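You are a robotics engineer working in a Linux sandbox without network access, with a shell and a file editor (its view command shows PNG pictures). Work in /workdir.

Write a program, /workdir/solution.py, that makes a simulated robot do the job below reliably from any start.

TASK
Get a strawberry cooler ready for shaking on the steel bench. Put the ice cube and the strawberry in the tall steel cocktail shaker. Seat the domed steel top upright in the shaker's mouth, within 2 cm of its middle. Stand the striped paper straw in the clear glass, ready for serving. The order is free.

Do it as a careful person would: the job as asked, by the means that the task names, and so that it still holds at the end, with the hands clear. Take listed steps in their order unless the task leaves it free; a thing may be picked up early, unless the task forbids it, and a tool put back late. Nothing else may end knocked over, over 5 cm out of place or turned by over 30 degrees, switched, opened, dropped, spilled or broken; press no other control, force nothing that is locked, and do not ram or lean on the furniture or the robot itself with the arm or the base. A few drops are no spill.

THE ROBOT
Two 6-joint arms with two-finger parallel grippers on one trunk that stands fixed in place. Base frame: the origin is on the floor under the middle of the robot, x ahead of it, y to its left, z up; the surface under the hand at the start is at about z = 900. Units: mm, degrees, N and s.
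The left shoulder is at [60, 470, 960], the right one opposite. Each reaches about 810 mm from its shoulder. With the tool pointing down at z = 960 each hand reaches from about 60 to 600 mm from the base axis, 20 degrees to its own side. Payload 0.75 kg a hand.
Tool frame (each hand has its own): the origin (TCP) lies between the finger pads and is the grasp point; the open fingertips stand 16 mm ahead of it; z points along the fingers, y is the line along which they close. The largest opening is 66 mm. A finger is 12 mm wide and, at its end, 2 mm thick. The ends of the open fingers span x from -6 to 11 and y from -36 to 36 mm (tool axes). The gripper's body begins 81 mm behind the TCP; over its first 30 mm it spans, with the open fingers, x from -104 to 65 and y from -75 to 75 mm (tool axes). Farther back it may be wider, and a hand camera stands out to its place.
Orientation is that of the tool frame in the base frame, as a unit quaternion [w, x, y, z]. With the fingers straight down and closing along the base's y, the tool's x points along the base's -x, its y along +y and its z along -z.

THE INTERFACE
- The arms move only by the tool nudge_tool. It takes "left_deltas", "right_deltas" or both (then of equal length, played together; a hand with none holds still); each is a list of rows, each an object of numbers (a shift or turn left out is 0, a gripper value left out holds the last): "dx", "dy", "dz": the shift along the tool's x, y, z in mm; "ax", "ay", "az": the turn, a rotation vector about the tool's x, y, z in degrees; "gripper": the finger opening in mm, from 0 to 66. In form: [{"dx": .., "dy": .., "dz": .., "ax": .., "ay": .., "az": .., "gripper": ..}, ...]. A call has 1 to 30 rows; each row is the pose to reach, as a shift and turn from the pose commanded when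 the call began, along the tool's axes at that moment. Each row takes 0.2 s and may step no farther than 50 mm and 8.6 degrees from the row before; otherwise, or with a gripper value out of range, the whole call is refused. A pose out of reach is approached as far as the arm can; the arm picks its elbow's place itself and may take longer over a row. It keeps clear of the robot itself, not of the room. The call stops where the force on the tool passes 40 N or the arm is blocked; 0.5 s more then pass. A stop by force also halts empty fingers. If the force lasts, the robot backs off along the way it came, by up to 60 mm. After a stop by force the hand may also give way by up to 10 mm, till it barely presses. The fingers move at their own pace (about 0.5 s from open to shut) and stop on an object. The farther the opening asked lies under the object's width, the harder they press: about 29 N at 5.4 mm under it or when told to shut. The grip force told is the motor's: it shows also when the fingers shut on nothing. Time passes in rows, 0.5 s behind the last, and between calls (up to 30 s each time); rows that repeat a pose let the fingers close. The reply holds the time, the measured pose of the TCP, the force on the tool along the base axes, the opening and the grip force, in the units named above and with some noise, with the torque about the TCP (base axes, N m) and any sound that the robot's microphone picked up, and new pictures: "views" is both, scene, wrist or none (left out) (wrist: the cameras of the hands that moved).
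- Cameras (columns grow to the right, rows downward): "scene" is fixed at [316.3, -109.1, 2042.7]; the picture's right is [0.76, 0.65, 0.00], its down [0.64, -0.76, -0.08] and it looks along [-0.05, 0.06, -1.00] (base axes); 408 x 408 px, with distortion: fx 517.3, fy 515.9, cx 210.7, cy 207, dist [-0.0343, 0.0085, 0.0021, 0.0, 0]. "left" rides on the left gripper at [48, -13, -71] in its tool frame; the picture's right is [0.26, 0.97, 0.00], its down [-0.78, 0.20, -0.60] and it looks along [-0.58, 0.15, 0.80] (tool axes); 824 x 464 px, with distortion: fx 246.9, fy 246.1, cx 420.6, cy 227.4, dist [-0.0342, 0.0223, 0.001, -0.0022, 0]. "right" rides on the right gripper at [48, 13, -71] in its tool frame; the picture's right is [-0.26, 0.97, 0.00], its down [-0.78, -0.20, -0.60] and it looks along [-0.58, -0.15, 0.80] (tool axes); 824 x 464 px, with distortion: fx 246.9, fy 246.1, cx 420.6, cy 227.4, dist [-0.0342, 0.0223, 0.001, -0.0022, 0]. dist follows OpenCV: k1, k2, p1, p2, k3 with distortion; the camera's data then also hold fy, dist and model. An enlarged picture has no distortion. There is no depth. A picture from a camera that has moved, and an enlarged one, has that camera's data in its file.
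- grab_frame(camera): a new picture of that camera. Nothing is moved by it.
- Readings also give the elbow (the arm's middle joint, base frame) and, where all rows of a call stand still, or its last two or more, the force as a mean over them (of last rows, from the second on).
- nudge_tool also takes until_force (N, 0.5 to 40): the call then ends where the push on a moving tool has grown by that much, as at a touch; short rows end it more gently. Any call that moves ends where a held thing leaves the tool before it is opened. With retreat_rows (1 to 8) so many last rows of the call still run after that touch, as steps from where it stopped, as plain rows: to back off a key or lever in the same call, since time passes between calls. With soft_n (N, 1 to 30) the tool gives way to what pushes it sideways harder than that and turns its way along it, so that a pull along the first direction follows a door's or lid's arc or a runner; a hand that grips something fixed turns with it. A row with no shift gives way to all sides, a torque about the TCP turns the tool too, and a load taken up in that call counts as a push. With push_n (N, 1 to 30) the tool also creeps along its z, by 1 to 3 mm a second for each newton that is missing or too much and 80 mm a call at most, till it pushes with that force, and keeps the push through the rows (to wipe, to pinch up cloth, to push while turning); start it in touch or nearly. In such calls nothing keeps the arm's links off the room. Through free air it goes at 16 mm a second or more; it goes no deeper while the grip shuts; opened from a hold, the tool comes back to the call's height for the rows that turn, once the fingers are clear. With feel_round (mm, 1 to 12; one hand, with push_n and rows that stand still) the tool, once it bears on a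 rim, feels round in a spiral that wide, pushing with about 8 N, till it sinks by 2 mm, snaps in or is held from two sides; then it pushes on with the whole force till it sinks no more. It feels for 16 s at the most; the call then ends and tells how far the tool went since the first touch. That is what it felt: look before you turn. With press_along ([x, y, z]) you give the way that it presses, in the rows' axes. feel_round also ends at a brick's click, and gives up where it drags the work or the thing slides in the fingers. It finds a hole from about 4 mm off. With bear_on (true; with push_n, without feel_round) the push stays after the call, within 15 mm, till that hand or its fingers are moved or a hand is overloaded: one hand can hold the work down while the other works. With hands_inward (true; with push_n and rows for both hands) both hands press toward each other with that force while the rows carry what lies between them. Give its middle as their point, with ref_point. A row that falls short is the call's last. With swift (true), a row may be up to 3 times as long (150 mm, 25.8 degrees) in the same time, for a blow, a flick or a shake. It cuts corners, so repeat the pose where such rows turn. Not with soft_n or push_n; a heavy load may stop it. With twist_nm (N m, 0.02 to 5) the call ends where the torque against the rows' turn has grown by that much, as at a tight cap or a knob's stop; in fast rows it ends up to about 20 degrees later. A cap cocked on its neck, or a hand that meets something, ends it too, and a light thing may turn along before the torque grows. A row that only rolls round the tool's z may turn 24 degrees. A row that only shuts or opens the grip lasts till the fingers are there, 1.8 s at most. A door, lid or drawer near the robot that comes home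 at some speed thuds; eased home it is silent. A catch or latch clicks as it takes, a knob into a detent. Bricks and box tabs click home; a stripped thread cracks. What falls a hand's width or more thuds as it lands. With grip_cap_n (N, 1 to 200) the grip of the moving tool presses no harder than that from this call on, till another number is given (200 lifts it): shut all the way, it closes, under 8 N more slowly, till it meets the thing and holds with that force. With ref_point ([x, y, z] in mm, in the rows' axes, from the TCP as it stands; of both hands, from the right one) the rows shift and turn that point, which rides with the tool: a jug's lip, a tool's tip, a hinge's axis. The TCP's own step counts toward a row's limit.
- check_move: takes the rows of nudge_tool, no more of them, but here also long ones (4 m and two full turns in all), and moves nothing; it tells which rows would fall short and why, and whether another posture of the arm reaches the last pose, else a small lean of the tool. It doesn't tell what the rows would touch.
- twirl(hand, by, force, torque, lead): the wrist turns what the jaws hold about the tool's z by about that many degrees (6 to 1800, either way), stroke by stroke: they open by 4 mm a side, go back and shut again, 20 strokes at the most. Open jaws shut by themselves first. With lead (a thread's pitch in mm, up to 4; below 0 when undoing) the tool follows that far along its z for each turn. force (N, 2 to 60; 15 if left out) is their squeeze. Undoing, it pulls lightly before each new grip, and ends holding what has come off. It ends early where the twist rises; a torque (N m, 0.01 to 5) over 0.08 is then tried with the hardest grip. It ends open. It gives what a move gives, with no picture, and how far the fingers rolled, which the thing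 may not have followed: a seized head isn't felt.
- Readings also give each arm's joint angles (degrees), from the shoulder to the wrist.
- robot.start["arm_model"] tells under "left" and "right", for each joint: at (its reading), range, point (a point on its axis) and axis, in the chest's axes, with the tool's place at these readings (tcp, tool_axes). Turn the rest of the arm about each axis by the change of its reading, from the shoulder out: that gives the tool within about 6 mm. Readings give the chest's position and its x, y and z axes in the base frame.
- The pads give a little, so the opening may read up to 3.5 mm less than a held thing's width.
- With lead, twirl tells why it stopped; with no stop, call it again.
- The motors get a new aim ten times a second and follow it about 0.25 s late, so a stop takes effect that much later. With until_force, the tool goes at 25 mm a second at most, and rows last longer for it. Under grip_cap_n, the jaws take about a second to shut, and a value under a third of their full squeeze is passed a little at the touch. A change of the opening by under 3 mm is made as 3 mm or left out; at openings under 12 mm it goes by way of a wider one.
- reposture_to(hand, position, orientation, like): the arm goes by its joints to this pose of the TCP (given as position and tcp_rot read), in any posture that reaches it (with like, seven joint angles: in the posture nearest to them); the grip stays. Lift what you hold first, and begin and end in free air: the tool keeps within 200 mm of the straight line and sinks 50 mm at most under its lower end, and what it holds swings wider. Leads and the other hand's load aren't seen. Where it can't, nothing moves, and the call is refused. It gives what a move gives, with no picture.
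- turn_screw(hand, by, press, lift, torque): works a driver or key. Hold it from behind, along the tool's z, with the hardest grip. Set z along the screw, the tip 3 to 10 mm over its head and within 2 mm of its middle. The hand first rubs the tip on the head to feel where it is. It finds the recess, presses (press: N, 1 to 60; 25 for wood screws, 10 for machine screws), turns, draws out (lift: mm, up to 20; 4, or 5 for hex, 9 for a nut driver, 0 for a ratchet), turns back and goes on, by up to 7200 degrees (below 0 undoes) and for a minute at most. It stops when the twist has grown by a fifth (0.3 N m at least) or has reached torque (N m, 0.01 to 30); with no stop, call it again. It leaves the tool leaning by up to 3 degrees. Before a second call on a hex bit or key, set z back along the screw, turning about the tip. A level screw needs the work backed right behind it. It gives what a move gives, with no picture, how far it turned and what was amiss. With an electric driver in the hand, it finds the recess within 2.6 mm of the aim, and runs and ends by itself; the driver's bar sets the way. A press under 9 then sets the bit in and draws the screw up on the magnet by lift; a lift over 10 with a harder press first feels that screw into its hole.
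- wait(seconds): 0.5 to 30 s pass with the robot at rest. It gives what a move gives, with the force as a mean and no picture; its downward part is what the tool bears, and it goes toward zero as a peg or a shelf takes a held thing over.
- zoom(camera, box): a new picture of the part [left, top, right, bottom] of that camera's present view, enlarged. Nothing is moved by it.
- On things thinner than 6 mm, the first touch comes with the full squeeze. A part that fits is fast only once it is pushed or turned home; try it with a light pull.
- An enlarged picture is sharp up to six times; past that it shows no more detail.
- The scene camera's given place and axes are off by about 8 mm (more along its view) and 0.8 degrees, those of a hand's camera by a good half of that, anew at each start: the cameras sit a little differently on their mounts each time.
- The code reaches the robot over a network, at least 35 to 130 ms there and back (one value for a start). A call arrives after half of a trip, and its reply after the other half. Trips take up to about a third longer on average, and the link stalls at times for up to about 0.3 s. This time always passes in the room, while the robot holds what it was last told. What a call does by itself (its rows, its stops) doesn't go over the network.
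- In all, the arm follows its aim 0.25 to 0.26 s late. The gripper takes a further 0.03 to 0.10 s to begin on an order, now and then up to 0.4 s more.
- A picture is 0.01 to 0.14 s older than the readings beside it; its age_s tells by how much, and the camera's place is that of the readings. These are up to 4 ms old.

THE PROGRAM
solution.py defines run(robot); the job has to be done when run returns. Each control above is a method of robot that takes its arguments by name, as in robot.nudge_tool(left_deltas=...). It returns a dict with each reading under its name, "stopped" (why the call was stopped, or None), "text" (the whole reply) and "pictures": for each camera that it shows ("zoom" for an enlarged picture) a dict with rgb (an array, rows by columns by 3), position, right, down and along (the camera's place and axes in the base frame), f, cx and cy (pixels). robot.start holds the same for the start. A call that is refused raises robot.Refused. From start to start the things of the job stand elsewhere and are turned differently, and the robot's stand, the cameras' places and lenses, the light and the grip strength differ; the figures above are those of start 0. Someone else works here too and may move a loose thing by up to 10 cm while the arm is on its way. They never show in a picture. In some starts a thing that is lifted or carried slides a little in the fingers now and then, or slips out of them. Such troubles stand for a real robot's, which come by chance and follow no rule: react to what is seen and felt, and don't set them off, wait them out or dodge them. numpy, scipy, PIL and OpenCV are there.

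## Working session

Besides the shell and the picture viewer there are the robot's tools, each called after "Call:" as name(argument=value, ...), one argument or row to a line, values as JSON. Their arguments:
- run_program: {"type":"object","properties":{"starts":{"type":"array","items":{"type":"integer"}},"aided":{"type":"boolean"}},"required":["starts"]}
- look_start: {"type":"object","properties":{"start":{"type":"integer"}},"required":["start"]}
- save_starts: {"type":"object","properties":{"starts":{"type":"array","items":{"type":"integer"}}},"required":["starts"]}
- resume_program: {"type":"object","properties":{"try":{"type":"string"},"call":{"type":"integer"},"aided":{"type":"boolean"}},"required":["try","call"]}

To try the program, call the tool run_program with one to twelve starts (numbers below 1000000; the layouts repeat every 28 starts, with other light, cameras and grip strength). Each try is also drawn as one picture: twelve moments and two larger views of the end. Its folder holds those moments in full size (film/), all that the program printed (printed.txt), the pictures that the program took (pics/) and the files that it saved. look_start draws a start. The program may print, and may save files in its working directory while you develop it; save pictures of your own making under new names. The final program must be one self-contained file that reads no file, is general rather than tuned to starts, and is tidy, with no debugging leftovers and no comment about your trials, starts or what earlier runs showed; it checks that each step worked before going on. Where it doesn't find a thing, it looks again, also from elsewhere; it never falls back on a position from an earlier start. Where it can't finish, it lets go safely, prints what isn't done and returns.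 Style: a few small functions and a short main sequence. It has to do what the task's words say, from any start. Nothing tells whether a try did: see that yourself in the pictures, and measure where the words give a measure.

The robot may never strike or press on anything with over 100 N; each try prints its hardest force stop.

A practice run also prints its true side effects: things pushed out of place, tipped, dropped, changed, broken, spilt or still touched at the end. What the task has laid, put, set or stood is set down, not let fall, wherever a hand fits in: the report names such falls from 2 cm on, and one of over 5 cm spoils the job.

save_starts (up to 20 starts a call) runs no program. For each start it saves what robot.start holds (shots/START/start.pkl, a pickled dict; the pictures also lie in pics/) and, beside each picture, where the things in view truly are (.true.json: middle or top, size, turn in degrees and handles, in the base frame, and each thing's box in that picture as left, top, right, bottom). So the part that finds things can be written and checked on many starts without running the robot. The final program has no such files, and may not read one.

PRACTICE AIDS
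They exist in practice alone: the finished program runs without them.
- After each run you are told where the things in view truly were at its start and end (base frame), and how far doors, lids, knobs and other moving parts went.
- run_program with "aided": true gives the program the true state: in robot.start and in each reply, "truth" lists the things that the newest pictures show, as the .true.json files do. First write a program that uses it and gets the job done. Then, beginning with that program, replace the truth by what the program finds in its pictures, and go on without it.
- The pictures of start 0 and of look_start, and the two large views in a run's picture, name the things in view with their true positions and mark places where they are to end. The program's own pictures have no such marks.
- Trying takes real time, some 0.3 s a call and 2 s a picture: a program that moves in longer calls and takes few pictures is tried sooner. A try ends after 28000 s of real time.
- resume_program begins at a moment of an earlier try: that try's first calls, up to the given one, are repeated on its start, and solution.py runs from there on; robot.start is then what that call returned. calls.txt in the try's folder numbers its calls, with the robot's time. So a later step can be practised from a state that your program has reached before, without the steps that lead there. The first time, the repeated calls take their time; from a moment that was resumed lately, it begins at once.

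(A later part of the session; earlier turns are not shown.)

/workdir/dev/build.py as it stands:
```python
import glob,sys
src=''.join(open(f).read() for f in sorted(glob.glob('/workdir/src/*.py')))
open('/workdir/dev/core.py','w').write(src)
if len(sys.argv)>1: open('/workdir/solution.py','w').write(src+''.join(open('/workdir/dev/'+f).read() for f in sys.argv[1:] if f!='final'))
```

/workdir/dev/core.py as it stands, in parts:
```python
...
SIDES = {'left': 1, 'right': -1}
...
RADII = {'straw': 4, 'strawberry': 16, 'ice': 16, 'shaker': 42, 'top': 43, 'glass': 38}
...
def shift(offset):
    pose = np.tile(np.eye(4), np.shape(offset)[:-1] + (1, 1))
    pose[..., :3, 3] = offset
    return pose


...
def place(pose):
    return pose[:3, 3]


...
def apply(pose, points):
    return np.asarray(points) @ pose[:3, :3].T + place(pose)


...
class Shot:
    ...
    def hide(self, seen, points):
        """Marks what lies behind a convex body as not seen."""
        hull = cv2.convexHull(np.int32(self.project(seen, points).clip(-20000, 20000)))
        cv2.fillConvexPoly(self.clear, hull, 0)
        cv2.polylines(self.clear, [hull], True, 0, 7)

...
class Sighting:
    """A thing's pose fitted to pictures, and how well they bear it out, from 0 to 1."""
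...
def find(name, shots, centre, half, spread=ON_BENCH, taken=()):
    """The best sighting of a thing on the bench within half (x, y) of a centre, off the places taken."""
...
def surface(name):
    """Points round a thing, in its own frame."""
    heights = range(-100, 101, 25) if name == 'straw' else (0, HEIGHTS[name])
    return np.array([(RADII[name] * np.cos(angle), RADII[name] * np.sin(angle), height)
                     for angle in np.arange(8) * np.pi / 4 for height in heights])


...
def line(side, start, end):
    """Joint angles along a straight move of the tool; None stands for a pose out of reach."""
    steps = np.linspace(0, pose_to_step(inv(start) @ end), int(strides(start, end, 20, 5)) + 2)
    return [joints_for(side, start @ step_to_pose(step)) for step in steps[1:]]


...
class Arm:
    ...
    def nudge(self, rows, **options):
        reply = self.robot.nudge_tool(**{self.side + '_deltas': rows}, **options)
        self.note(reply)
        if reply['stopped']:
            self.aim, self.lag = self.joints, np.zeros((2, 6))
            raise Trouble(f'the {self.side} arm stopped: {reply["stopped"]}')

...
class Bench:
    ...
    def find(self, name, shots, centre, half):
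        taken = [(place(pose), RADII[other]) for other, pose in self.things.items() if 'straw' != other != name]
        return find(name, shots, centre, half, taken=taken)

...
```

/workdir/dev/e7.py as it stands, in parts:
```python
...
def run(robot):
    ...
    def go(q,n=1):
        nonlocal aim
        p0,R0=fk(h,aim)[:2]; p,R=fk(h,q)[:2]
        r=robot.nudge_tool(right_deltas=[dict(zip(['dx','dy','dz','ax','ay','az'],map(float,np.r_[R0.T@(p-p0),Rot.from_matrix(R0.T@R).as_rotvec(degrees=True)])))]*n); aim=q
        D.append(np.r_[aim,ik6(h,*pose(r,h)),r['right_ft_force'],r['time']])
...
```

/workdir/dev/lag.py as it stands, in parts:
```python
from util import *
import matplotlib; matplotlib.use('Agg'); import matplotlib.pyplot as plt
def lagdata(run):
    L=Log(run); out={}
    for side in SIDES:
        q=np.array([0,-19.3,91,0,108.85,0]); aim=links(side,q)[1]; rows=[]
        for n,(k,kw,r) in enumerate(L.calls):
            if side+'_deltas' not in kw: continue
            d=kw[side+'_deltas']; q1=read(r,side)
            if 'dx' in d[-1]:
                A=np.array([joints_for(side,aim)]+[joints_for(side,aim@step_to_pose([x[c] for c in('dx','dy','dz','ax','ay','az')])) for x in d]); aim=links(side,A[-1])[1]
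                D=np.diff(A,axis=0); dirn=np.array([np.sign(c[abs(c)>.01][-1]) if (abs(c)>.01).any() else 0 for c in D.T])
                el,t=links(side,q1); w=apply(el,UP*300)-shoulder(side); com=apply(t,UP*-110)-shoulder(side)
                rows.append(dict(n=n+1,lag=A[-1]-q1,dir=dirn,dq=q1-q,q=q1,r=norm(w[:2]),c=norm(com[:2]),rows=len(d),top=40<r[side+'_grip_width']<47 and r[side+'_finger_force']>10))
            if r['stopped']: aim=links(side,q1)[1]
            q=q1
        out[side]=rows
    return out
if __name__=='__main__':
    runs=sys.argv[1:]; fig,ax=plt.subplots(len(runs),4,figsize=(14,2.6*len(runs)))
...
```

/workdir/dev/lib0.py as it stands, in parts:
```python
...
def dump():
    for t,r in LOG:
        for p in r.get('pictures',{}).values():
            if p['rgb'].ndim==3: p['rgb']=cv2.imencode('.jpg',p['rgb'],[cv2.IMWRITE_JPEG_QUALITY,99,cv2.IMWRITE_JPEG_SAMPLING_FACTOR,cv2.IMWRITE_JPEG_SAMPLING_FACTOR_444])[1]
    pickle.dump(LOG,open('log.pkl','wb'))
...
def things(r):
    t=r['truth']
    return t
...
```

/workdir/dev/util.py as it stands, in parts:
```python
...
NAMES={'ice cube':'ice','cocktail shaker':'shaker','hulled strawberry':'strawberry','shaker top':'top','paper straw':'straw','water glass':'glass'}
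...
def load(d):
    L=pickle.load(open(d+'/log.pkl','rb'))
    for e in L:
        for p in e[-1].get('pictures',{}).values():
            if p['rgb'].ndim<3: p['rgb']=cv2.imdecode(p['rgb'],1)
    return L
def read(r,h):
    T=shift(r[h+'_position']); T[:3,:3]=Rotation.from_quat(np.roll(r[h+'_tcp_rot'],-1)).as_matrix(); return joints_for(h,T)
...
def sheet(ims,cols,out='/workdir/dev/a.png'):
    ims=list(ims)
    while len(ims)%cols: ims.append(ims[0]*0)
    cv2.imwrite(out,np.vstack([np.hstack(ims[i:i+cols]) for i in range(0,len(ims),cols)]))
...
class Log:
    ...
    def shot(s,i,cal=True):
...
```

```bash
cd /workdir && python3 - <<'E'
s=open('dev/lag.py').read()
s=s.replace("import matplotlib; matplotlib.use('Agg'); import matplotlib.pyplot as plt\n","")
s=s[:s.index("if __name__")]+'''
def panel(pts,title,xr,yr,w=330,h=220):
    im=np.full((h,w,3),255,np.uint8); X=lambda x:int((x-xr[0])/(xr[1]-xr[0])*w); Y=lambda y:int(h-(y-yr[0])/(yr[1]-yr[0])*h)
    for y in range(int(yr[0]),int(yr[1])+1): cv2.line(im,(0,Y(y)),(w,Y(y)),(0,0,0) if y==0 else (210,210,210))
    for x in range(100,700,100): cv2.line(im,(X(x),0),(X(x),h),(210,210,210))
    for x,y,c,m in pts: cv2.drawMarker(im,(X(x),Y(y)),c,m,6)
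    cv2.rectangle(im,(0,0),(w-1,h-1),0); cv2.putText(im,title,(3,12),0,.4,0); return im
if __name__=='__main__':
    ims=[]
    for run in sys.argv[1:]:
        D=lagdata(run)
        for j in (1,2):
            for side in SIDES:
                ims.append(panel([(e['r'],e['lag'][j],(0,0,255) if e['dir'][j]>0 else (255,0,0),cv2.MARKER_SQUARE if e['top'] else cv2.MARKER_CROSS if abs(e['dq']).max()>12 else cv2.MARKER_DIAMOND) for e in D[side] if e['dir'][j]],'%s %s j%d'%(run,side,j),(50,620),(-4,2) if j==1 else (-2,2)))
    sheet(ims,4)
'''
open('dev/lag.py','w').write(s)
E
python3 dev/lag.py 025_start1 025_start2 025_start7 025_start23
```

```text
(no output)
```

View /workdir/dev/a.png

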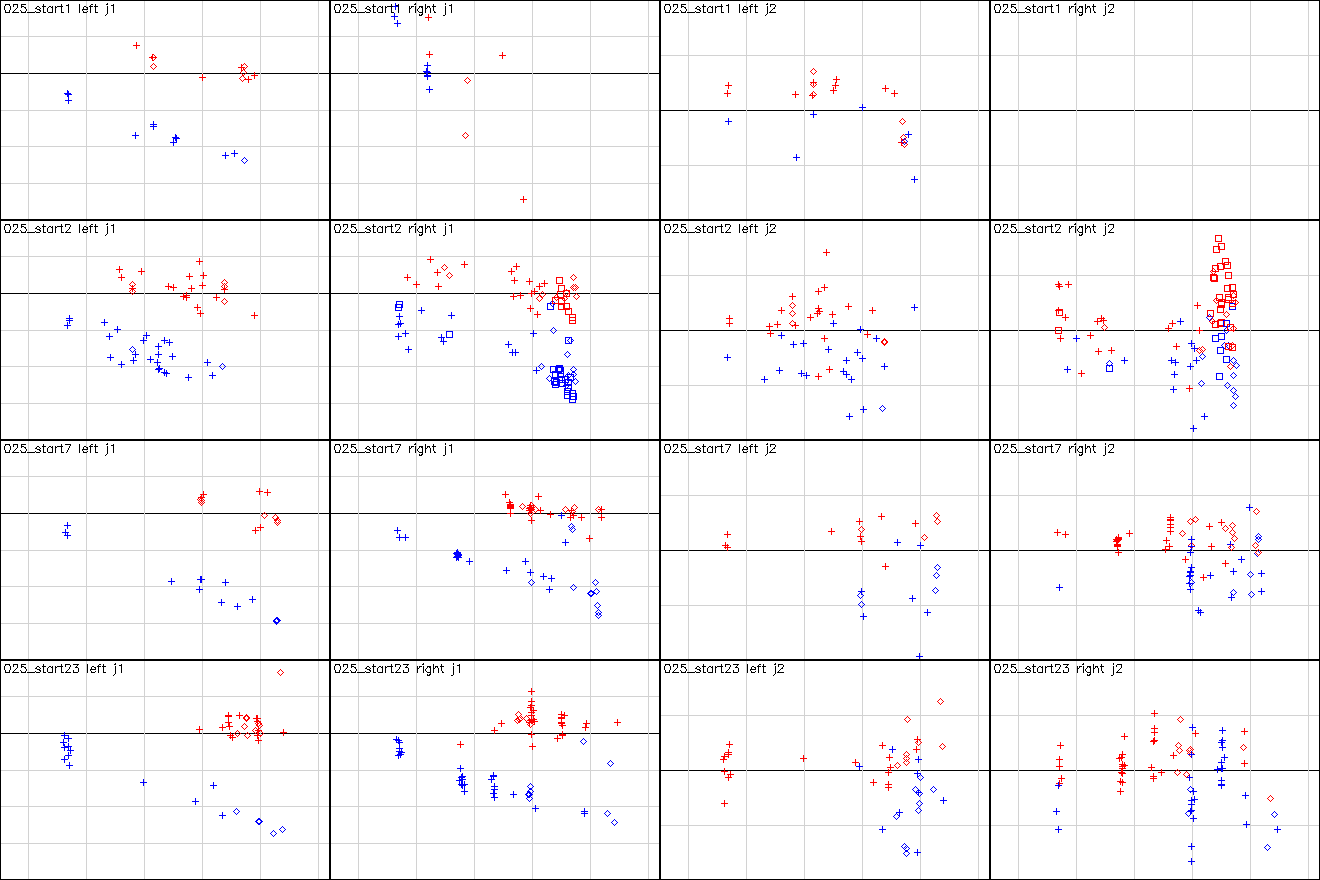

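```bash
cd /workdir && cat > dev/t10.py <<'E'
from lag import *
import re,collections
L=Log('025_start1'); D=lagdata('025_start1')
for e in D['right'][:12]: print(e['n'],e['rows'],e['lag'],e['dir'].astype(int),e['q'].round())
print(L.calls[0][2]['text'])
c=collections.Counter()
for run in ('025_start1','025_start2','025_start7','025_start23'):
  for n,(k,kw,r) in enumerate(Log(run).calls):
    if k=='nudge_tool':
      for l in r['text'].split('\n'):
        if not re.match(r'(left_|right_|chest|time)',l): 
            key=re.sub(r'-?[\d.]+','#',l)[:200]
            if key not in c: print(run,n+1,l[:250])
            c[key]+=1
print(c)
E
python3 dev/t10.py
```

```text
2 4 [-30.  -22.3  38.1   0.2 -15.2 -29.6] [ 1 -1  1  1 -1  1] [ 49.   0.  63.  -0. 116.  59.]
4 10 [-174.9  -23.8   20.5   79.    88.7 -165.3] [-1  1  1 -1  1 -1] [ 91. -44. 131. -35.  48.  84.]
6 16 [-27.   20.5  -7.9 -16.8   9.5 -29.7] [-1  1 -1  1  1 -1] [-17. -17. 113.  52. 107. -71.]
8 19 [ -1.6 -32.5  46.2   1.1 -12.7   6.9] [ 1  1 -1 -1  1  1] [ 90.   5.  79. -35. 103.  69.]
10 6 [-56.2 -20.2  25.   15.1  -2.2 -55.6] [-1 -1  1  1  1 -1] [ 57. -26. 103.  -5.  88.  16.]
12 14 [-62.6 -28.9  26.4  75.2   3.  -95.2] [-1 -1  1  1 -1 -1] [ 70. -31. 123. -37.  43. -43.]
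14 8 [-25.8 -24.8  34.8   0.1 -24.7 -11.6] [ 1  1 -1 -1  1  1] [ 64.  -7.  96. -45.  93. -57.]
16 14 [-31.  -18.   30.4   8.6 -11.  -32.7] [-1  1 -1  1  1  1] [52. -7. 96. -1. 78. 23.]
17 14 [-32.3 -11.4  25.2   9.9  11.7 -34.8] [-1  1 -1  1  1  1] [40. -7. 96. 37. 64. 92.]
19 13 [-56.4   1.4  13.6   8.4 -10.9 -55.3] [-1 -1 -1 -1 -1 -1] [ 20. -32.  98.  -0. 103.   5.]
38 6 [-41.4 -14.   25.5  12.1 -18.4 -42.7] [ 1 -1  1 -1 -1  1] [ 50. -19. 114. -16.  73.  58.]
41 3 [-38.7  -6.1  22.4  12.3 -22.  -43.4] [-1  1  1  1 -1 -1] [ 44. -12. 122. -16.  57.  57.]
time: 2.6
left_position: [250.1, 399.6, 1170.2]
left_tcp_rot: [0.086, 0.128, 0.988, -0.008]
left_ft_force: [8.5, -2.0, 10.5]
left_wrist_torque: [0.08, 0.46, -0.03]
left_grip_width: 66.1
left_finger_force: 0.0
left_joint angles: [21.8, -31.5, 0.0, 97.9, -1.6, 103.9, 6.4]
left_elbow: [-38.1, 509.0, 1247.1]
right_position: [297.1, -295.1, 1229.9]
right_tcp_rot: [-0.004, -0.001, 1.0, -0.001]
right_ft_force: [4.8, 4.1, 9.9]
right_wrist_torque: [-0.21, 0.28, -0.03]
right_grip_width: 66.1
right_finger_force: 0.0
right_joint angles: [36.3, -2.4, 0.0, 58.5, 0.2, 124.3, 36.3]
right_elbow: [98.0, -442.0, 1262.1]
left joints allow a turn about the tool's z of: [180.0, -160.0]
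chest position: [0.0, 0.1, 960.1]
chest axes: [[1.0, 0.0, 0.0], [0.0, 1.0, 0.0], [0.0, 0.0, 1.0]]
025_start1 1 left joints allow a turn about the tool's z of: [180.0, -160.0]
025_start1 2 right joints allow a turn about the tool's z of: [110.0, -230.0]
025_start1 56 heard: thud
Counter({"right joints allow a turn about the tool's z of: [#, #]": 353, "left joints allow a turn about the tool's z of: [#, #]": 179, 'heard: thud': 5})
```

```bash
cd /workdir && sed -i "s/q=np.array(\[0,-19.3,91,0,108.85,0\]);/q=read(L.L['start'] if 'start' in L.L else L.calls[0][2],side) if side=='right' or 'start' in L.L else np.array([0,-19.3,91,0,108.85,0]);/" dev/lag.py && cat > dev/t10.py <<'E'
from lag import *
np.set_printoptions(precision=2)
for run,side,lo,hi in (('025_start23','right',270,290),('025_start23','left',160,180),('025_start7','right',260,280)):
    print(run,side)
    for e in lagdata(run)[side]:
        if lo<e['r']<hi: print('  ',e['n'],e['rows'],e['lag'],e['dir'].astype(int))
E
python3 dev/t10.py
```

```text
025_start23 right
   4 10 [ 0.03 -1.53  0.23  0.57 -0.16 -0.16] [ 1 -1  1  1 -1 -1]
   81 12 [-0.38 -0.43 -0.05  1.49  0.1  -1.16] [-1  1  1  1 -1 -1]
   103 10 [-0.29 -1.52  0.43  1.38 -0.24 -1.2 ] [ 1 -1  1  1 -1 -1]
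   111 10 [-0.45 -1.53  0.39  1.68 -0.35 -1.38] [ 1 -1  1  1 -1 -1]
   121 10 [-0.47 -1.09 -0.24  1.81  0.21 -1.41] [ 1 -1  1  1 -1 -1]
   129 10 [-0.11 -1.31  0.22  1.13 -0.49 -0.6 ] [ 1 -1  1  1 -1 -1]
   137 10 [-0.17 -1.35  0.11  1.2  -0.01 -0.76] [ 1 -1  1  1 -1 -1]
   145 10 [-0.23 -1.55  0.19  1.61 -0.12 -1.25] [ 1 -1  1  1 -1 -1]
   155 10 [-0.37 -1.39 -0.06  1.75  0.25 -1.26] [ 1 -1  1  1 -1 -1]
   180 10 [-0.48 -1.71  0.76  2.16 -0.58 -1.94] [ 1 -1  1  1 -1 -1]
   190 10 [-0.18 -1.43  0.37  1.48 -0.6  -1.08] [ 1 -1  1  1 -1 -1]
   198 10 [-0.22 -1.32  0.1   1.62 -0.12 -1.21] [ 1 -1  1  1 -1 -1]
   208 10 [-0.26 -1.32  0.25  1.7  -0.43 -1.46] [ 1 -1  1  1 -1 -1]
025_start23 left
   1 4 [ 0.42 -0.35  0.28 -0.03 -0.42  0.47] [ 1 -1  1 -1 -1  1]
   37 13 [-0.66 -0.88  0.47  0.25  0.21 -0.63] [-1 -1  1 -1  1 -1]
   78 15 [-1.23 -0.46 -0.08  0.62  0.36 -0.75] [-1 -1  1  1  1  1]
   96 14 [ 0.02 -0.14 -0.14  0.06  0.52  0.33] [-1 -1  1  1  1  1]
   177 15 [ 0.18 -0.6   0.33  0.15  0.39  0.11] [-1 -1  1  1  1 -1]
   187 14 [-0.47 -0.06 -0.6   0.31  0.57 -0.2 ] [-1 -1  1  1  1 -1]
   195 14 [-1.   -0.73  0.24  0.45  0.37 -1.07] [-1 -1  1  1  1 -1]
   205 14 [-0.47 -0.39 -0.03  0.38  0.5  -0.36] [-1 -1  1  1  1 -1]
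025_start7 right
   4 10 [-0.04 -1.35  0.4   0.8  -0.28 -0.6 ] [ 1 -1  1  1 -1 -1]
   80 10 [-0.23 -1.32  0.32  1.36  0.02 -1.23] [ 1 -1  1  1 -1 -1]
   86 10 [ 0.12 -1.24  0.37  0.7  -0.53 -0.36] [ 1 -1  1  1 -1 -1]
   92 10 [-0.08 -1.24  0.3   1.21 -0.3  -0.93] [ 1 -1  1  1 -1 -1]
   98 10 [-0.19 -1.21  0.4   1.49 -0.48 -1.  ] [ 1 -1  1  1 -1 -1]
   104 10 [ 0.22 -1.28  0.28  0.29 -0.45  0.03] [ 1 -1  1  1 -1 -1]
   112 10 [-0.11 -1.29  0.45  1.38 -0.31 -1.2 ] [ 1 -1  1  1 -1 -1]
   118 10 [-0.11 -1.28  0.42  1.39 -0.39 -0.99] [ 1 -1  1  1 -1 -1]
   124 10 [-0.11 -1.36  0.43  0.85 -0.43 -0.6 ] [ 1 -1  1  1 -1 -1]
   130 10 [ 0.05 -1.27  0.17  0.83 -0.29 -0.27] [ 1 -1  1  1 -1 -1]
```

```bash
cd /workdir && cat > dev/t10.py <<'E'
from lag import *
np.set_printoptions(precision=2)
for run,side,lo,hi in (('025_start1','right',43,57),('025_start2','right',102,123)):
    print(run,side)
    for e in lagdata(run)[side]:
        if lo<e['n']<hi: print('  ',e['n'],e['rows'],int(e['r']),e['lag'],e['dir'].astype(int),e['dq'].round(1))
E
python3 dev/t10.py
```

```text
025_start1 right
   44 2 288 [-0.38  0.93  0.05  0.15 -0.41 -0.51] [-1  1  1 -1 -1  1] [-0.5  2.2  0.7 -1.3 -2.6  1.5]
   46 3 289 [-0.11 -1.1  -0.71  0.19  0.29 -0.27] [ 0 -1 -1  1  1 -1] [-0.2 -3.2 -4.2  2.2  7.5 -3.4]
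   47 9 366 [-0.13  0.76 -1.09  0.61  0.34 -0.39] [ 1  1 -1  1  1 -1] [  2.1  11.  -44.5  21.1  16.1 -62.2]
   49 3 396 [ 0.04 -0.66 -0.17  0.06  0.09  0.03] [ 1 -1  1  1 -1 -1] [  0.1   4.9   3.4   0.8 -10.6  -0.6]
   51 3 436 [ 0.06  0.57 -0.83  0.06  0.29 -0.1 ] [ 1  1 -1 -1  1  1] [ 0.3  8.1 -6.3 -0.3  1.   0.4]
   52 2 428 [-0.11 -1.5  -0.06  0.25 -0.06 -0.  ] [ 0 -1  1 -1 -1  1] [ 0.2 -1.7  0.1 -0.4  0.   0.1]
   53 2 432 [-0.22  0.62 -0.17  0.18 -0.18 -0.01] [-1  1  1  1 -1  1] [-0.2  0.8  0.2  0.1  0.   0.1]
   54 2 432 [ 0.12 -1.89 -0.46  0.18 -0.49 -0.11] [ 1 -1 -1  0 -1  0] [ 0.   0.  -0.5  0.   0.2  0.1]
   55 3 433 [-0.16  0.34  0.72  0.39 -0.62 -0.51] [ 1  1  1  1 -1 -1] [ 0.3  0.5  6.6  0.1 -7.6 -0.1]
025_start2 right
   103 2 256 [ 0.02  0.41 -0.35  0.58 -0.22 -0.48] [ 1  1 -1  1 -1 -1] [ 0.4  2.9 -0.2  2.  -2.5 -1.9]
   105 3 257 [-0.23 -1.23 -0.43  1.01  0.14 -1.03] [ 1 -1 -1 -1  1  1] [ 0.1 -3.1 -5.3 -7.1  7.7  8.9]
   106 10 430 [-0.19 -0.65  1.03  0.52 -1.47 -0.35] [ 1 -1  1 -1 -1  1] [ 13.6  32.7 -66.2 -23.   25.6  36.1]
   116 3 450 [-0.08 -0.48  2.22  0.24 -1.3  -0.12] [ 1  1  1 -1 -1  1] [ 0.1  3.1  1.6 -2.3 -2.   2.1]
   117 2 444 [-0.09 -2.34  2.34  0.72 -1.32 -0.71] [ 0 -1  1  1 -1 -1] [ 0.  -1.3  2.2  0.2 -1.1 -0.5]
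   118 2 441 [-0.12 -2.66  2.13  0.43 -1.57 -0.35] [ 0 -1  1  0 -1  0] [ 0.  -0.8  1.6  0.3 -0.6 -0.4]
   119 2 439 [-0.11 -2.73  1.77  0.1  -1.56  0.07] [ 0 -1  1 -1 -1  1] [-0.  -0.5  1.  -0.2 -0.8  0.3]
   120 2 438 [-0.01 -2.63  1.58 -0.05 -1.39  0.19] [ 0 -1  1 -1 -1  1] [-0.1 -0.4  0.9  0.1 -1.1 -0.1]
   121 2 436 [ 0.01 -2.31  1.6  -0.05 -1.3   0.14] [ 1 -1  1 -1 -1  1] [ 0.  -0.5  1.  -0.1 -1.   0.1]
   122 2 439 [ 0.03 -0.46  0.53  0.53 -0.61 -0.11] [ 0  1 -1  0  1  0] [-0.   1.1 -4.  -0.6  3.2  0.3]
```

```bash
cd /workdir && cat > dev/t10.py <<'E'
from lag import *
L=Log('025_start2')
for n,(k,kw,r) in enumerate(L.calls):
    if 114<n+1<190 and 'right_deltas' in kw:
        t={NAMES.get(x['name']):x for x in r.get('truth',[])}
        if 'top' in t and 'shaker' in t and 'centre' in t['shaker']: print(n+1,np.subtract(t['top']['centre'],t['shaker']['centre']),t['top']['tilt'],t['shaker']['centre'],t['shaker']['tilt'],r['right_position'],r['right_ft_force'])
E
python3 dev/t10.py; grep -n "pinpoint" runs/025_start2/trace.txt | cut -c1-150
```

```text
116 [  5.   6. 117.] 1 [434.0, -47.0, 971.0] 1 [441.0, -45.4, 1120.2] [2.3, 1.9, 8.7]
117 [  3.   4. 117.] 0 [433.0, -48.0, 971.0] 0 [437.4, -48.5, 1120.0] [14.2, 15.5, 11.0]
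118 [  0.   2. 115.] 0 [433.0, -48.0, 971.0] 0 [434.2, -50.2, 1117.4] [13.3, 15.9, 8.3]
119 [  0.   0. 114.] 0 [433.0, -48.0, 971.0] 0 [434.0, -51.6, 1116.8] [14.6, 16.7, 7.6]
120 [  0.   0. 114.] 1 [434.0, -48.0, 971.0] 0 [434.5, -52.0, 1116.5] [13.9, 17.3, 8.0]
121 [  0.   0. 114.] 1 [434.0, -48.0, 971.0] 0 [434.3, -52.4, 1116.0] [12.8, 16.3, 9.9]
122 [ -5.  -5. 125.] 1 [442.0, -43.0, 971.0] 0 [437.5, -52.2, 1127.8] [-12.6, -15.2, -12.5]
123 [ -9.  -4. 132.] 0 [442.0, -43.0, 971.0] 0 [434.3, -51.3, 1134.0] [14.7, 18.2, 9.0]
133 [-211. -364.  164.] 29 [442.0, -43.0, 971.0] 0 [248.5, -410.5, 1167.4] [9.2, 1.8, 5.7]
140 [  0.  -5. 137.] 1 [442.0, -43.0, 971.0] 0 [443.3, -51.7, 1139.9] [-12.4, -15.0, -10.1]
150 [  2.  -1. 132.] 2 [442.0, -43.0, 971.0] 0 [445.1, -47.7, 1135.0] [1.4, 0.4, 5.7]
151 [  1.   2. 126.] 1 [442.0, -43.0, 971.0] 0 [443.4, -44.4, 1128.3] [15.4, 18.0, 10.0]
152 [  1.   0. 121.] 2 [442.0, -43.0, 971.0] 0 [443.5, -46.1, 1123.6] [16.3, 18.5, 9.5]
153 [  0.   0. 120.] 2 [442.0, -43.0, 971.0] 0 [442.7, -47.0, 1122.4] [16.4, 17.1, 8.7]
154 [  1.   1. 117.] 2 [442.0, -43.0, 971.0] 0 [443.3, -46.1, 1119.5] [12.9, 13.8, 4.2]
155 [  0.  -1. 114.] 2 [444.0, -44.0, 972.0] 2 [444.7, -48.3, 1117.1] [13.1, 17.6, 9.6]
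156 [ -6.   6. 129.] 2 [453.0, -49.0, 971.0] 0 [447.1, -47.4, 1131.4] [-13.2, -15.7, -11.8]
157 [-12.   6. 141.] 1 [454.0, -49.0, 971.0] 0 [442.8, -46.7, 1143.6] [12.6, 13.0, 8.7]
167 [-227. -359.  152.] 24 [454.0, -49.0, 971.0] 0 [246.3, -410.1, 1165.0] [7.1, 4.0, 5.6]
174 [  5.  -1. 134.] 7 [454.0, -49.0, 971.0] 0 [456.8, -56.7, 1145.8] [-13.1, -14.6, -10.4]
184 [  0.   1. 132.] 4 [454.0, -49.0, 971.0] 0 [452.8, -53.0, 1144.3] [-14.9, -17.5, -14.5]
185 [  0.   3. 124.] 4 [454.0, -49.0, 971.0] 0 [453.3, -50.1, 1136.4] [14.9, 17.5, 11.7]
186 [  0.   3. 119.] 4 [454.0, -49.0, 971.0] 0 [453.4, -50.5, 1131.0] [17.0, 21.0, 10.8]
187 [  1.   2. 119.] 4 [454.0, -49.0, 971.0] 0 [453.2, -51.4, 1131.0] [17.6, 20.7, 10.6]
188 [  1.   1. 117.] 4 [454.0, -49.0, 971.0] 0 [453.3, -52.5, 1129.0] [17.2, 20.4, 11.5]
189 [  0.   0. 116.] 4 [454.0, -49.0, 971.0] 0 [452.5, -53.8, 1128.1] [15.8, 17.2, 11.7]
86:[115 186s] pinpoint shaker [36, 38, 40] score 0.84 [433.9 -39.9 899.9] tilt [-0.  -0.2] err [ 0.9  7.9 -0.1] 0
87:[115 186s] pinpoint top [36, 38, 40] score 0.56 [ 427.7  -37.1 1080.4] tilt [-0.2 -1.9] err [0.5 7.3 0.8] 2
123:[149 225s] pinpoint shaker [51, 53, 55] score 0.67 [444.7 -36.7 899.9] tilt [-0.4  0.3] err [ 2.2  6.7 -0.1] 0
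124:[149 225s] pinpoint top [51, 53, 55] score 0.63 [ 442.9  -40.6 1061.5] tilt [ 0.7 -0.2] err [1.4 6.2 0. ] 1
160:[183 264s] pinpoint shaker [66, 68, 70] score 0.64 [455.6 -42.5 899.5] tilt [-0.1  0. ] err [ 1.5  6.6 -0.5] 0
161:[183 264s] pinpoint top [66, 68, 70] score 0.46 [ 461.7  -41.9 1057.9] tilt [-1.4 -3.6] err [ 1.6  5.3 -1.7] 7
181:[200 281s] pinpoint shaker [72, 74, 76] score 0.58 [449.2 -39.5 898.6] tilt [ 0.5 -0.2] err [ 1.8  7.2 -1.4] 0
182:[200 281s] pinpoint top [72, 74, 76] score 0.61 [ 458.6  -37.4 1053.8] tilt [-3.3 -0.8] err [2.  7.  0.2] 4
199:[218 300s] pinpoint shaker [78, 80, 82] score 0.50 [450.8 -40.9 898.5] tilt [-0.3  0.1] err [ 2.5  6.2 -1.5] 0
200:[218 300s] pinpoint top [78, 80, 82] score 0.63 [ 449.8  -39.9 1031.7] tilt [ 0.3 -0.3] err [2.1 6.9 0.2] 0
```

```bash
cd /workdir && grep -n -B7 -A6 "truth moved shaker" runs/024_start0/trace.txt | cut -c1-150 | head -40; cat > dev/t10.py <<'E'
from util import *
L=load('runs/005_start13'); last=None
for e in L:
    r=e[-1]
    if not isinstance(r,dict): continue
    t={NAMES.get(x['name']):x for x in r.get('truth',[])}
    if 'shaker' in t and 'centre' in t['shaker'] and 'right_position' in r:
        c=t['shaker']['centre']
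        if last and c!=last[0]: print(last); print(c,r['time'],r['right_position'],r['left_position'])
        last=c,r['time'],r['right_position'],r['left_position']
E
python3 dev/t10.py
```

```text
1:[26 86s]   truth moved shaker [448.0, -79.0, 971.0] [436.0, -129.0, 971.0] 0
2-[30 101s] plan for the left arm 103.56
3-[57 189s] find straw [14, 15, 16] (60, 60) score 0.74 vis 13.41 err [ 3.5  0.3 -0.9]
4-[57 189s] find strawberry [14, 15, 16] (180, 360) score 0.86 vis 12.69 err [ 1.9 -0.  -0.6]
5-[57 189s] find ice [14, 15, 16] (180, 360) score 0.69 vis 12.85 err [ 1.3 -0.8 -0.1]
6-[57 189s] find shaker [14, 15, 16] (180, 360) score 0.37 vis 12.32 err [ 2.1 -1.4  0.7]
7-[57 189s] find top [14, 15, 16] (180, 360) score 0.50 vis 9.50 err [ 1.1 -0.7  0.7]
([509.0, -82.0, 971.0], 25.7, [327.4, -103.3, 1109.4], [299.9, 469.9, 1157.5])
[565.0, -35.0, 971.0] 27.9 [410.2, -113.7, 1105.8] [299.9, 469.9, 1157.5]
([565.0, -35.0, 971.0], 27.9, [410.2, -113.7, 1105.8], [299.9, 469.9, 1157.5])
[569.0, -32.0, 971.0] 30.3 [303.4, -294.5, 1185.6] [299.9, 469.8, 1157.5]
```

```bash
cd /workdir && cat > dev/seat.py <<'E'
from util import *
L=Log(sys.argv[1]); lo,hi=int(sys.argv[2]),int(sys.argv[3])
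for n,(k,kw,r) in enumerate(L.calls):
    for side in SIDES:
      if lo<=n+1<=hi and side+'_deltas' in kw:
        t={NAMES.get(x['name']):x for x in r.get('truth',[])}
        if 'top' in t and 'shaker' in t and 'centre' in t['shaker'] and 'centre' in t['top'] and r[side+'_grip_width']<50: print(n+1,np.subtract(t['top']['centre'],t['shaker']['centre']),t['top']['tilt'],t['shaker']['centre'],t['shaker']['tilt'],r[side+'_position'],r[side+'_ft_force'])
E
python3 dev/seat.py 025_start2 189 212; tail -22 runs/025_start2/trace.txt | cut -c1-200
```

```text
189 [  0.   0. 116.] 4 [454.0, -49.0, 971.0] 0 [452.5, -53.8, 1128.1] [15.8, 17.2, 11.7]
190 [  7.  -1. 131.] 4 [448.0, -47.0, 971.0] 0 [453.6, -53.1, 1143.6] [-16.2, -16.2, -14.0]
191 [  7.   2. 130.] 4 [448.0, -47.0, 971.0] 0 [453.7, -49.7, 1142.4] [1.8, 1.7, 7.4]
201 [  2.   1. 131.] 1 [448.0, -47.0, 971.0] 0 [451.0, -49.5, 1143.8] [-13.6, -14.0, -12.8]
202 [  2.   1. 119.] 1 [448.0, -47.0, 971.0] 0 [451.8, -50.3, 1131.5] [18.9, 21.3, 12.7]
203 [  1.  -1. 120.] 1 [448.0, -47.0, 971.0] 0 [451.3, -52.1, 1132.4] [20.1, 21.1, 12.4]
204 [  0.   0. 118.] 1 [448.0, -47.0, 971.0] 0 [450.0, -50.5, 1130.9] [19.8, 21.5, 11.9]
205 [  0.  -1. 117.] 1 [448.0, -47.0, 971.0] 0 [449.6, -51.7, 1129.2] [18.4, 21.5, 11.3]
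206 [  0.   1. 107.] 0 [449.0, -47.0, 971.0] 0 [450.4, -50.4, 1120.1] [9.6, 13.1, 13.6]
207 [ -1.  -1. 108.] 1 [448.0, -47.0, 971.0] 1 [447.8, -53.2, 1120.1] [14.5, 17.3, 13.7]
[234 326s] plan to look 7.94
[235 328s] travel right [ 258. -125. 1182.] h60 l55 off [ 4.3  4.7 -2.5] cost 9.24
[237 328s] plan to look 7.87
[238 330s] travel right [ 406. -164. 1182.] h90 l55 off [-4.3 -5.8 10.5] cost 9.24
[240 330s] find glass [86, 88, 90] (30, 30) score 0.69 vis 2.60 err [-2.1  7.1  0.6]
[240 330s] sight_straw [86, 88, 90] score 0.77 vis 2.76 [ 384.6  136.5 1110. ] tilt 165.61 err [  3.6   4.5 -24. ] 14 from guess [ 0.3 -0.9 14.4 -0.3 -0.2  0. ]
[241 331s] move left [ 353.  150. 1208.] h-20 l72 off [-0.   0.6 -0.4] [7.3, -12.3, 5.9]
[243 334s] move left [ 353.  150. 1123.] h-20 l72 off [-1.5 -0.8  0.3] [-2.3, -0.8, 6.2]
[244 335s] move left [ 353.  150. 1103.] h-20 l72 off [ 0.1 -0.  -0.3] [-2.2, 0.1, 6.6]
[245 336s] grip left 24 -> 23.50 0.10
[246 337s] move left [ 353.  150. 1163.] h-20 l72 off [ 0.5 -1.9  0.4] [2.8, -1.7, -8.5]
[247 338s] grip left 66 -> 66.00 0.00
[247 338s] plan to look 6.85
[248 342s] travel right [ 193.    8. 1124.] h30 l55 off [-3.2 -0.8  1.9] cost 9.31
[250 342s] plan to look 7.20
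[251 344s] travel right [ 310.  -35. 1148.] h60 l45 off [  2.3   2.5 -18.7] cost 9.23
[253 344s] plan to look 7.57
[254 347s] travel right [ 406. -147. 1135.] h90 l55 off [ 2.5 -1.8 18.3] cost 10.66
[256 347s] sight_straw [92, 94, 96] score 0.74 vis 2.86 [381.8 148.7 997.3] tilt 32.36 err [-2.2  6.7 -0.7] 33 from guess [ -5.6 -16.4  -9.6   2.1  22.6  -3. ]
[257 350s] travel right [ 250. -400. 1170.] h15 l10 off [0.8 3.7 4.5] cost 9.75
[259 357s] travel left [ 250.  400. 1170.] h-15 l10 off [0.9 0.1 0.6] cost 10.02
[259 357s] end; real 787.89 cpu 79.37
```

```bash
cd /workdir && cat > dev/force.py <<'E'
from util import *
R=[]
for run in sys.argv[1:]:
    L=Log(run)
    for n,(k,kw,r) in enumerate(L.calls):
        for side in SIDES:
            if side+'_deltas' in kw:
                q=read(r,side); R.append((q[2],norm(r[side+'_ft_force']),q[1]))
                if r['stopped']: print(run,n+1,r['stopped'],q)
R=np.array(R)
for lo in range(20,100,6):
    m=(R[:,0]>=lo)&(R[:,0]<lo+6); print(lo,m.sum(),np.sort(R[m,1])[-6:])
E
python3 dev/force.py runs/025_* runs/024_start0; cat dev/fake.py | head -70
```

```text
20 0 []
26 0 []
32 2 [30.5 33.1]
38 57 [33.4 34.4 34.5 35.4 35.5 37.9]
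44 22 [28.2 28.9 30.1 30.5 31.6 31.7]
50 29 [27.2 29.  29.1 29.1 29.2 30.7]
56 42 [27.2 27.6 28.2 28.3 28.7 29.6]
62 49 [24.4 25.8 26.7 27.9 28.2 29.2]
68 31 [20.  20.2 20.3 21.1 21.9 23. ]
74 43 [21.8 22.7 23.3 24.  24.5 25.6]
80 66 [18.5 18.7 18.9 19.3 20.6 21.1]
86 27 [16.5 17.4 17.5 17.7 18.8 20.4]
92 37 [16.7 16.8 17.7 17.8 18.6 19.2]
98 73 [16.5 17.8 17.9 18.7 18.8 19.6]
# kinematic dry run of the planner on all layouts (no vision)
from util import *
from t8 import LAY
class Fake:
    class Refused(Exception): pass
    def __init__(s,k):
        st=pickle.load(open(f'/workdir/shots/{k}/start.pkl','rb')); s.start=st; s.T={h:links(h,read(st,h))[1] for h in SIDES}; s.w=dict(left=66,right=66); s.t=0
    def nudge_tool(s,**kw):
        r=dict(stopped=None,text='')
        for h in SIDES:
            rows=kw.get(h+'_deltas',[]); prev=np.eye(4)
            assert len(rows)<=30
            for row in rows:
                d=step_to_pose(np.array([row.get(k,0) for k in('dx','dy','dz','ax','ay','az')],float)); assert strides(prev,d,50,8.6)<1; prev=d; s.t+=.2
                if 'gripper' in row: s.w[h]=row['gripper'] or (45 if kw.get('grip_cap_n',200)>20 else 26)
            s.T[h]=s.T[h]@prev
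            r.update({h+'_position':place(s.T[h]),h+'_tcp_rot':np.roll(Rotation.from_matrix(s.T[h][:3,:3]).as_quat(),1),h+'_grip_width':s.w[h],h+'_finger_force':2})
        s.t+=.65; return r
class S:
    def __init__(s,p): s.pose=p; s.margin=.3; s.visible=3; s.score=.8
Arm.trail=lambda s,j:np.zeros((2,6)); Arm.look=lambda s,*a:None
Bench.confirm=lambda s,n,sh:True
Bench.review=lambda *a:True
core.pinpoint=lambda n,sh,g,*a:S(g); core.sight_straw=lambda sh,p:S(p[len(p)//2])
LOG=[]; _c=core.cheapest
def ch(o,w):
    o=list(o); c,v=min(o,key=lambda x:x[0])
    if 'arm' not in w and w!='to look':
        t=v[1] if isinstance(v,tuple) else v@inv([a for a in B[0].arms if a.load][0].held)
        LOG.append('%s%s:%.0f(h%.0f l%.0f)'%(w.split()[-1][-5:],'L' if isinstance(v,tuple) and v[0].side=='left' else '',c,heading(t[:,2]),lean_of(t)))
    elif w=='to look': LOG.append('%.0f'%heading(v[:,2])+('!%.0f'%c if c>100 else ''))
    elif c>150: LOG.append('%s!%.0f'%(w.split()[-2][0],c))
    return _c(o,w)
core.cheapest=ch; B=[0]
def survey(b):
    B[0]=b; b.frame=frame_under(T0['straw'])
    for a in b.arms: b.park(b.other(a)); list(b.look_round(a))
    b.things=dict(T); b.lost=set(); LOG.append('[%.0fs]'%b.robot.t)
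Bench.survey=survey
if __name__=='__main__':
  for k in map(int,sys.argv[1:]) if sys.argv[1:] else range(28):
    T0=T=LAY[k]; LOG.clear(); r=Fake(k)
    try: core.run(r)
    except Trouble as e: print(e)
    print(k,' '.join(LOG),'%.0fs'%r.t)
```

```bash
cd /workdir && cat > dev/t12.py <<'E'
# scores at the known pose and at false poses, single pictures
from util import *
rng=np.random.default_rng(0); R=[]
for run in sys.argv[2:]:
    L=Log(run); seen=[]
    for i in range(1,L.n):
        e=L.L['shots'][i]
        if e['pic']['f']>250 or any(s==e['side'] and norm(q-e['joints'])<4 for s,q in seen): continue
        seen.append((e['side'],e['joints'])); sh=L.shot(i); things=sh.things if i>16 else L.L['shots'][17]['things']
        if any(n in things and things[n][2,3]>920 for n in ('top','straw')): continue
        for n in sorted(things,key=lambda n:norm(apply(sh.view,place(things[n])))):
            k=things[n]
            if n!='straw':
                taken=[(place(p),RADII[o]) for o,p in things.items() if 'straw'!=o!=n]
                a=rng.uniform(0,6.3); d=rng.uniform(25,100); k2=shift([d*np.cos(a),d*np.sin(a),0])@k
                for moved,kk in ((0,k),(1,k2)):
                    if moved and any(norm(place(kk)-s)<r+RADII[n] for s,r in taken): continue
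                    h=Sighting(n,[sh],kk,(3,3,.5,.3,.3,10),(2.5,1.5,1)); b=find(n,[sh],place(kk),(120,120),taken=taken)
                    R.append((run,i,n,moved,h.score*max(h.visible,.7)/max(h.visible,.01),h.visible,norm(place(h.pose)-place(kk)),b.score,norm(place(b.pose)-place(kk)),norm(apply(sh.view,place(k)))))
            sh.hide(sh.view@k,surface(n))
pickle.dump(R,open('dev/r%s.pkl'%sys.argv[1],'wb'))
E
time (python3 dev/t12.py 1 025_start7 025_start1 &  sleep 1; python3 dev/t12.py 2 025_start2 025_start23; wait)
cat > dev/t10.py <<'E'
from util import *
R=pickle.load(open('dev/r1.pkl','rb'))+pickle.load(open('dev/r2.pkl','rb'))
np.set_printoptions(precision=2)
for n in ('ice','strawberry','shaker','top','glass'):
    for m in (0,1):
        A=np.array([r[4:] for r in R if r[2]==n and r[3]==m and not (r[0]=='025_start23' and r[1]>29 and n=='shaker') and not (r[0]=='025_start2' and r[1]>40 and n=='shaker')]); v=A[:,1]>.35; far=A[:,4]>10
        print(n,m,len(A),'vis',v.sum(),'here',np.percentile(A[v,0],[0,3,10,50,90,97,100]),'shift',np.percentile(A[v,2],[50,97,100]),'far best',far.sum(),np.percentile(A[far,3],[10,50,90,97,100]))
E
python3 dev/t10.py
```

```text
ice 0 72 vis 55 here [0.64 0.7  0.79 0.98 1.01 1.01 1.03] shift [0.52 3.03 6.85] far best 15 [0.23 0.38 0.5  0.55 0.58]
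ice 1 67 vis 48 here [-0.08 -0.05 -0.02  0.02  0.11  0.19  0.28] shift [1.56 4.64 4.7 ] far best 67 [0.31 0.94 1.01 1.01 1.03]
strawberry 0 88 vis 71 here [0.76 0.83 0.86 0.92 0.98 0.99 0.99] shift [0.44 1.39 3.92] far best 15 [0.1  0.12 0.24 0.25 0.25]
strawberry 1 81 vis 59 here [-0.05 -0.03 -0.02  0.05  0.13  0.16  0.2 ] shift [1.57 4.66 5.78] far best 81 [0.15 0.89 0.96 0.99 0.99]
shaker 0 118 vis 96 here [0.43 0.47 0.54 0.69 0.77 0.81 0.9 ] shift [0.81 2.62 3.66] far best 11 [0.23 0.32 0.56 0.59 0.6 ]
shaker 1 112 vis 92 here [-0.09 -0.04 -0.    0.11  0.21  0.3   0.66] shift [1.43 3.81 4.44] far best 112 [0.29 0.58 0.73 0.77 0.78]
top 0 81 vis 63 here [0.25 0.31 0.38 0.5  0.65 0.7  0.78] shift [0.77 2.2  3.84] far best 28 [0.05 0.16 0.41 0.5  0.51]
top 1 77 vis 50 here [-0.1  -0.07 -0.02  0.06  0.14  0.3   0.33] shift [1.45 3.04 3.5 ] far best 77 [0.08 0.44 0.6  0.65 0.71]
glass 0 132 vis 97 here [0.26 0.35 0.44 0.59 0.73 0.78 0.82] shift [1.04 4.54 6.42] far best 44 [0.13 0.29 0.54 0.65 0.69]
glass 1 132 vis 95 here [-0.09 -0.03 -0.01  0.09  0.21  0.28  0.68] shift [1.76 4.83 4.96] far best 132 [0.2  0.51 0.66 0.74 0.8 ]
real	0m56.986s
user	1m44.610s
sys	0m0.469s
```

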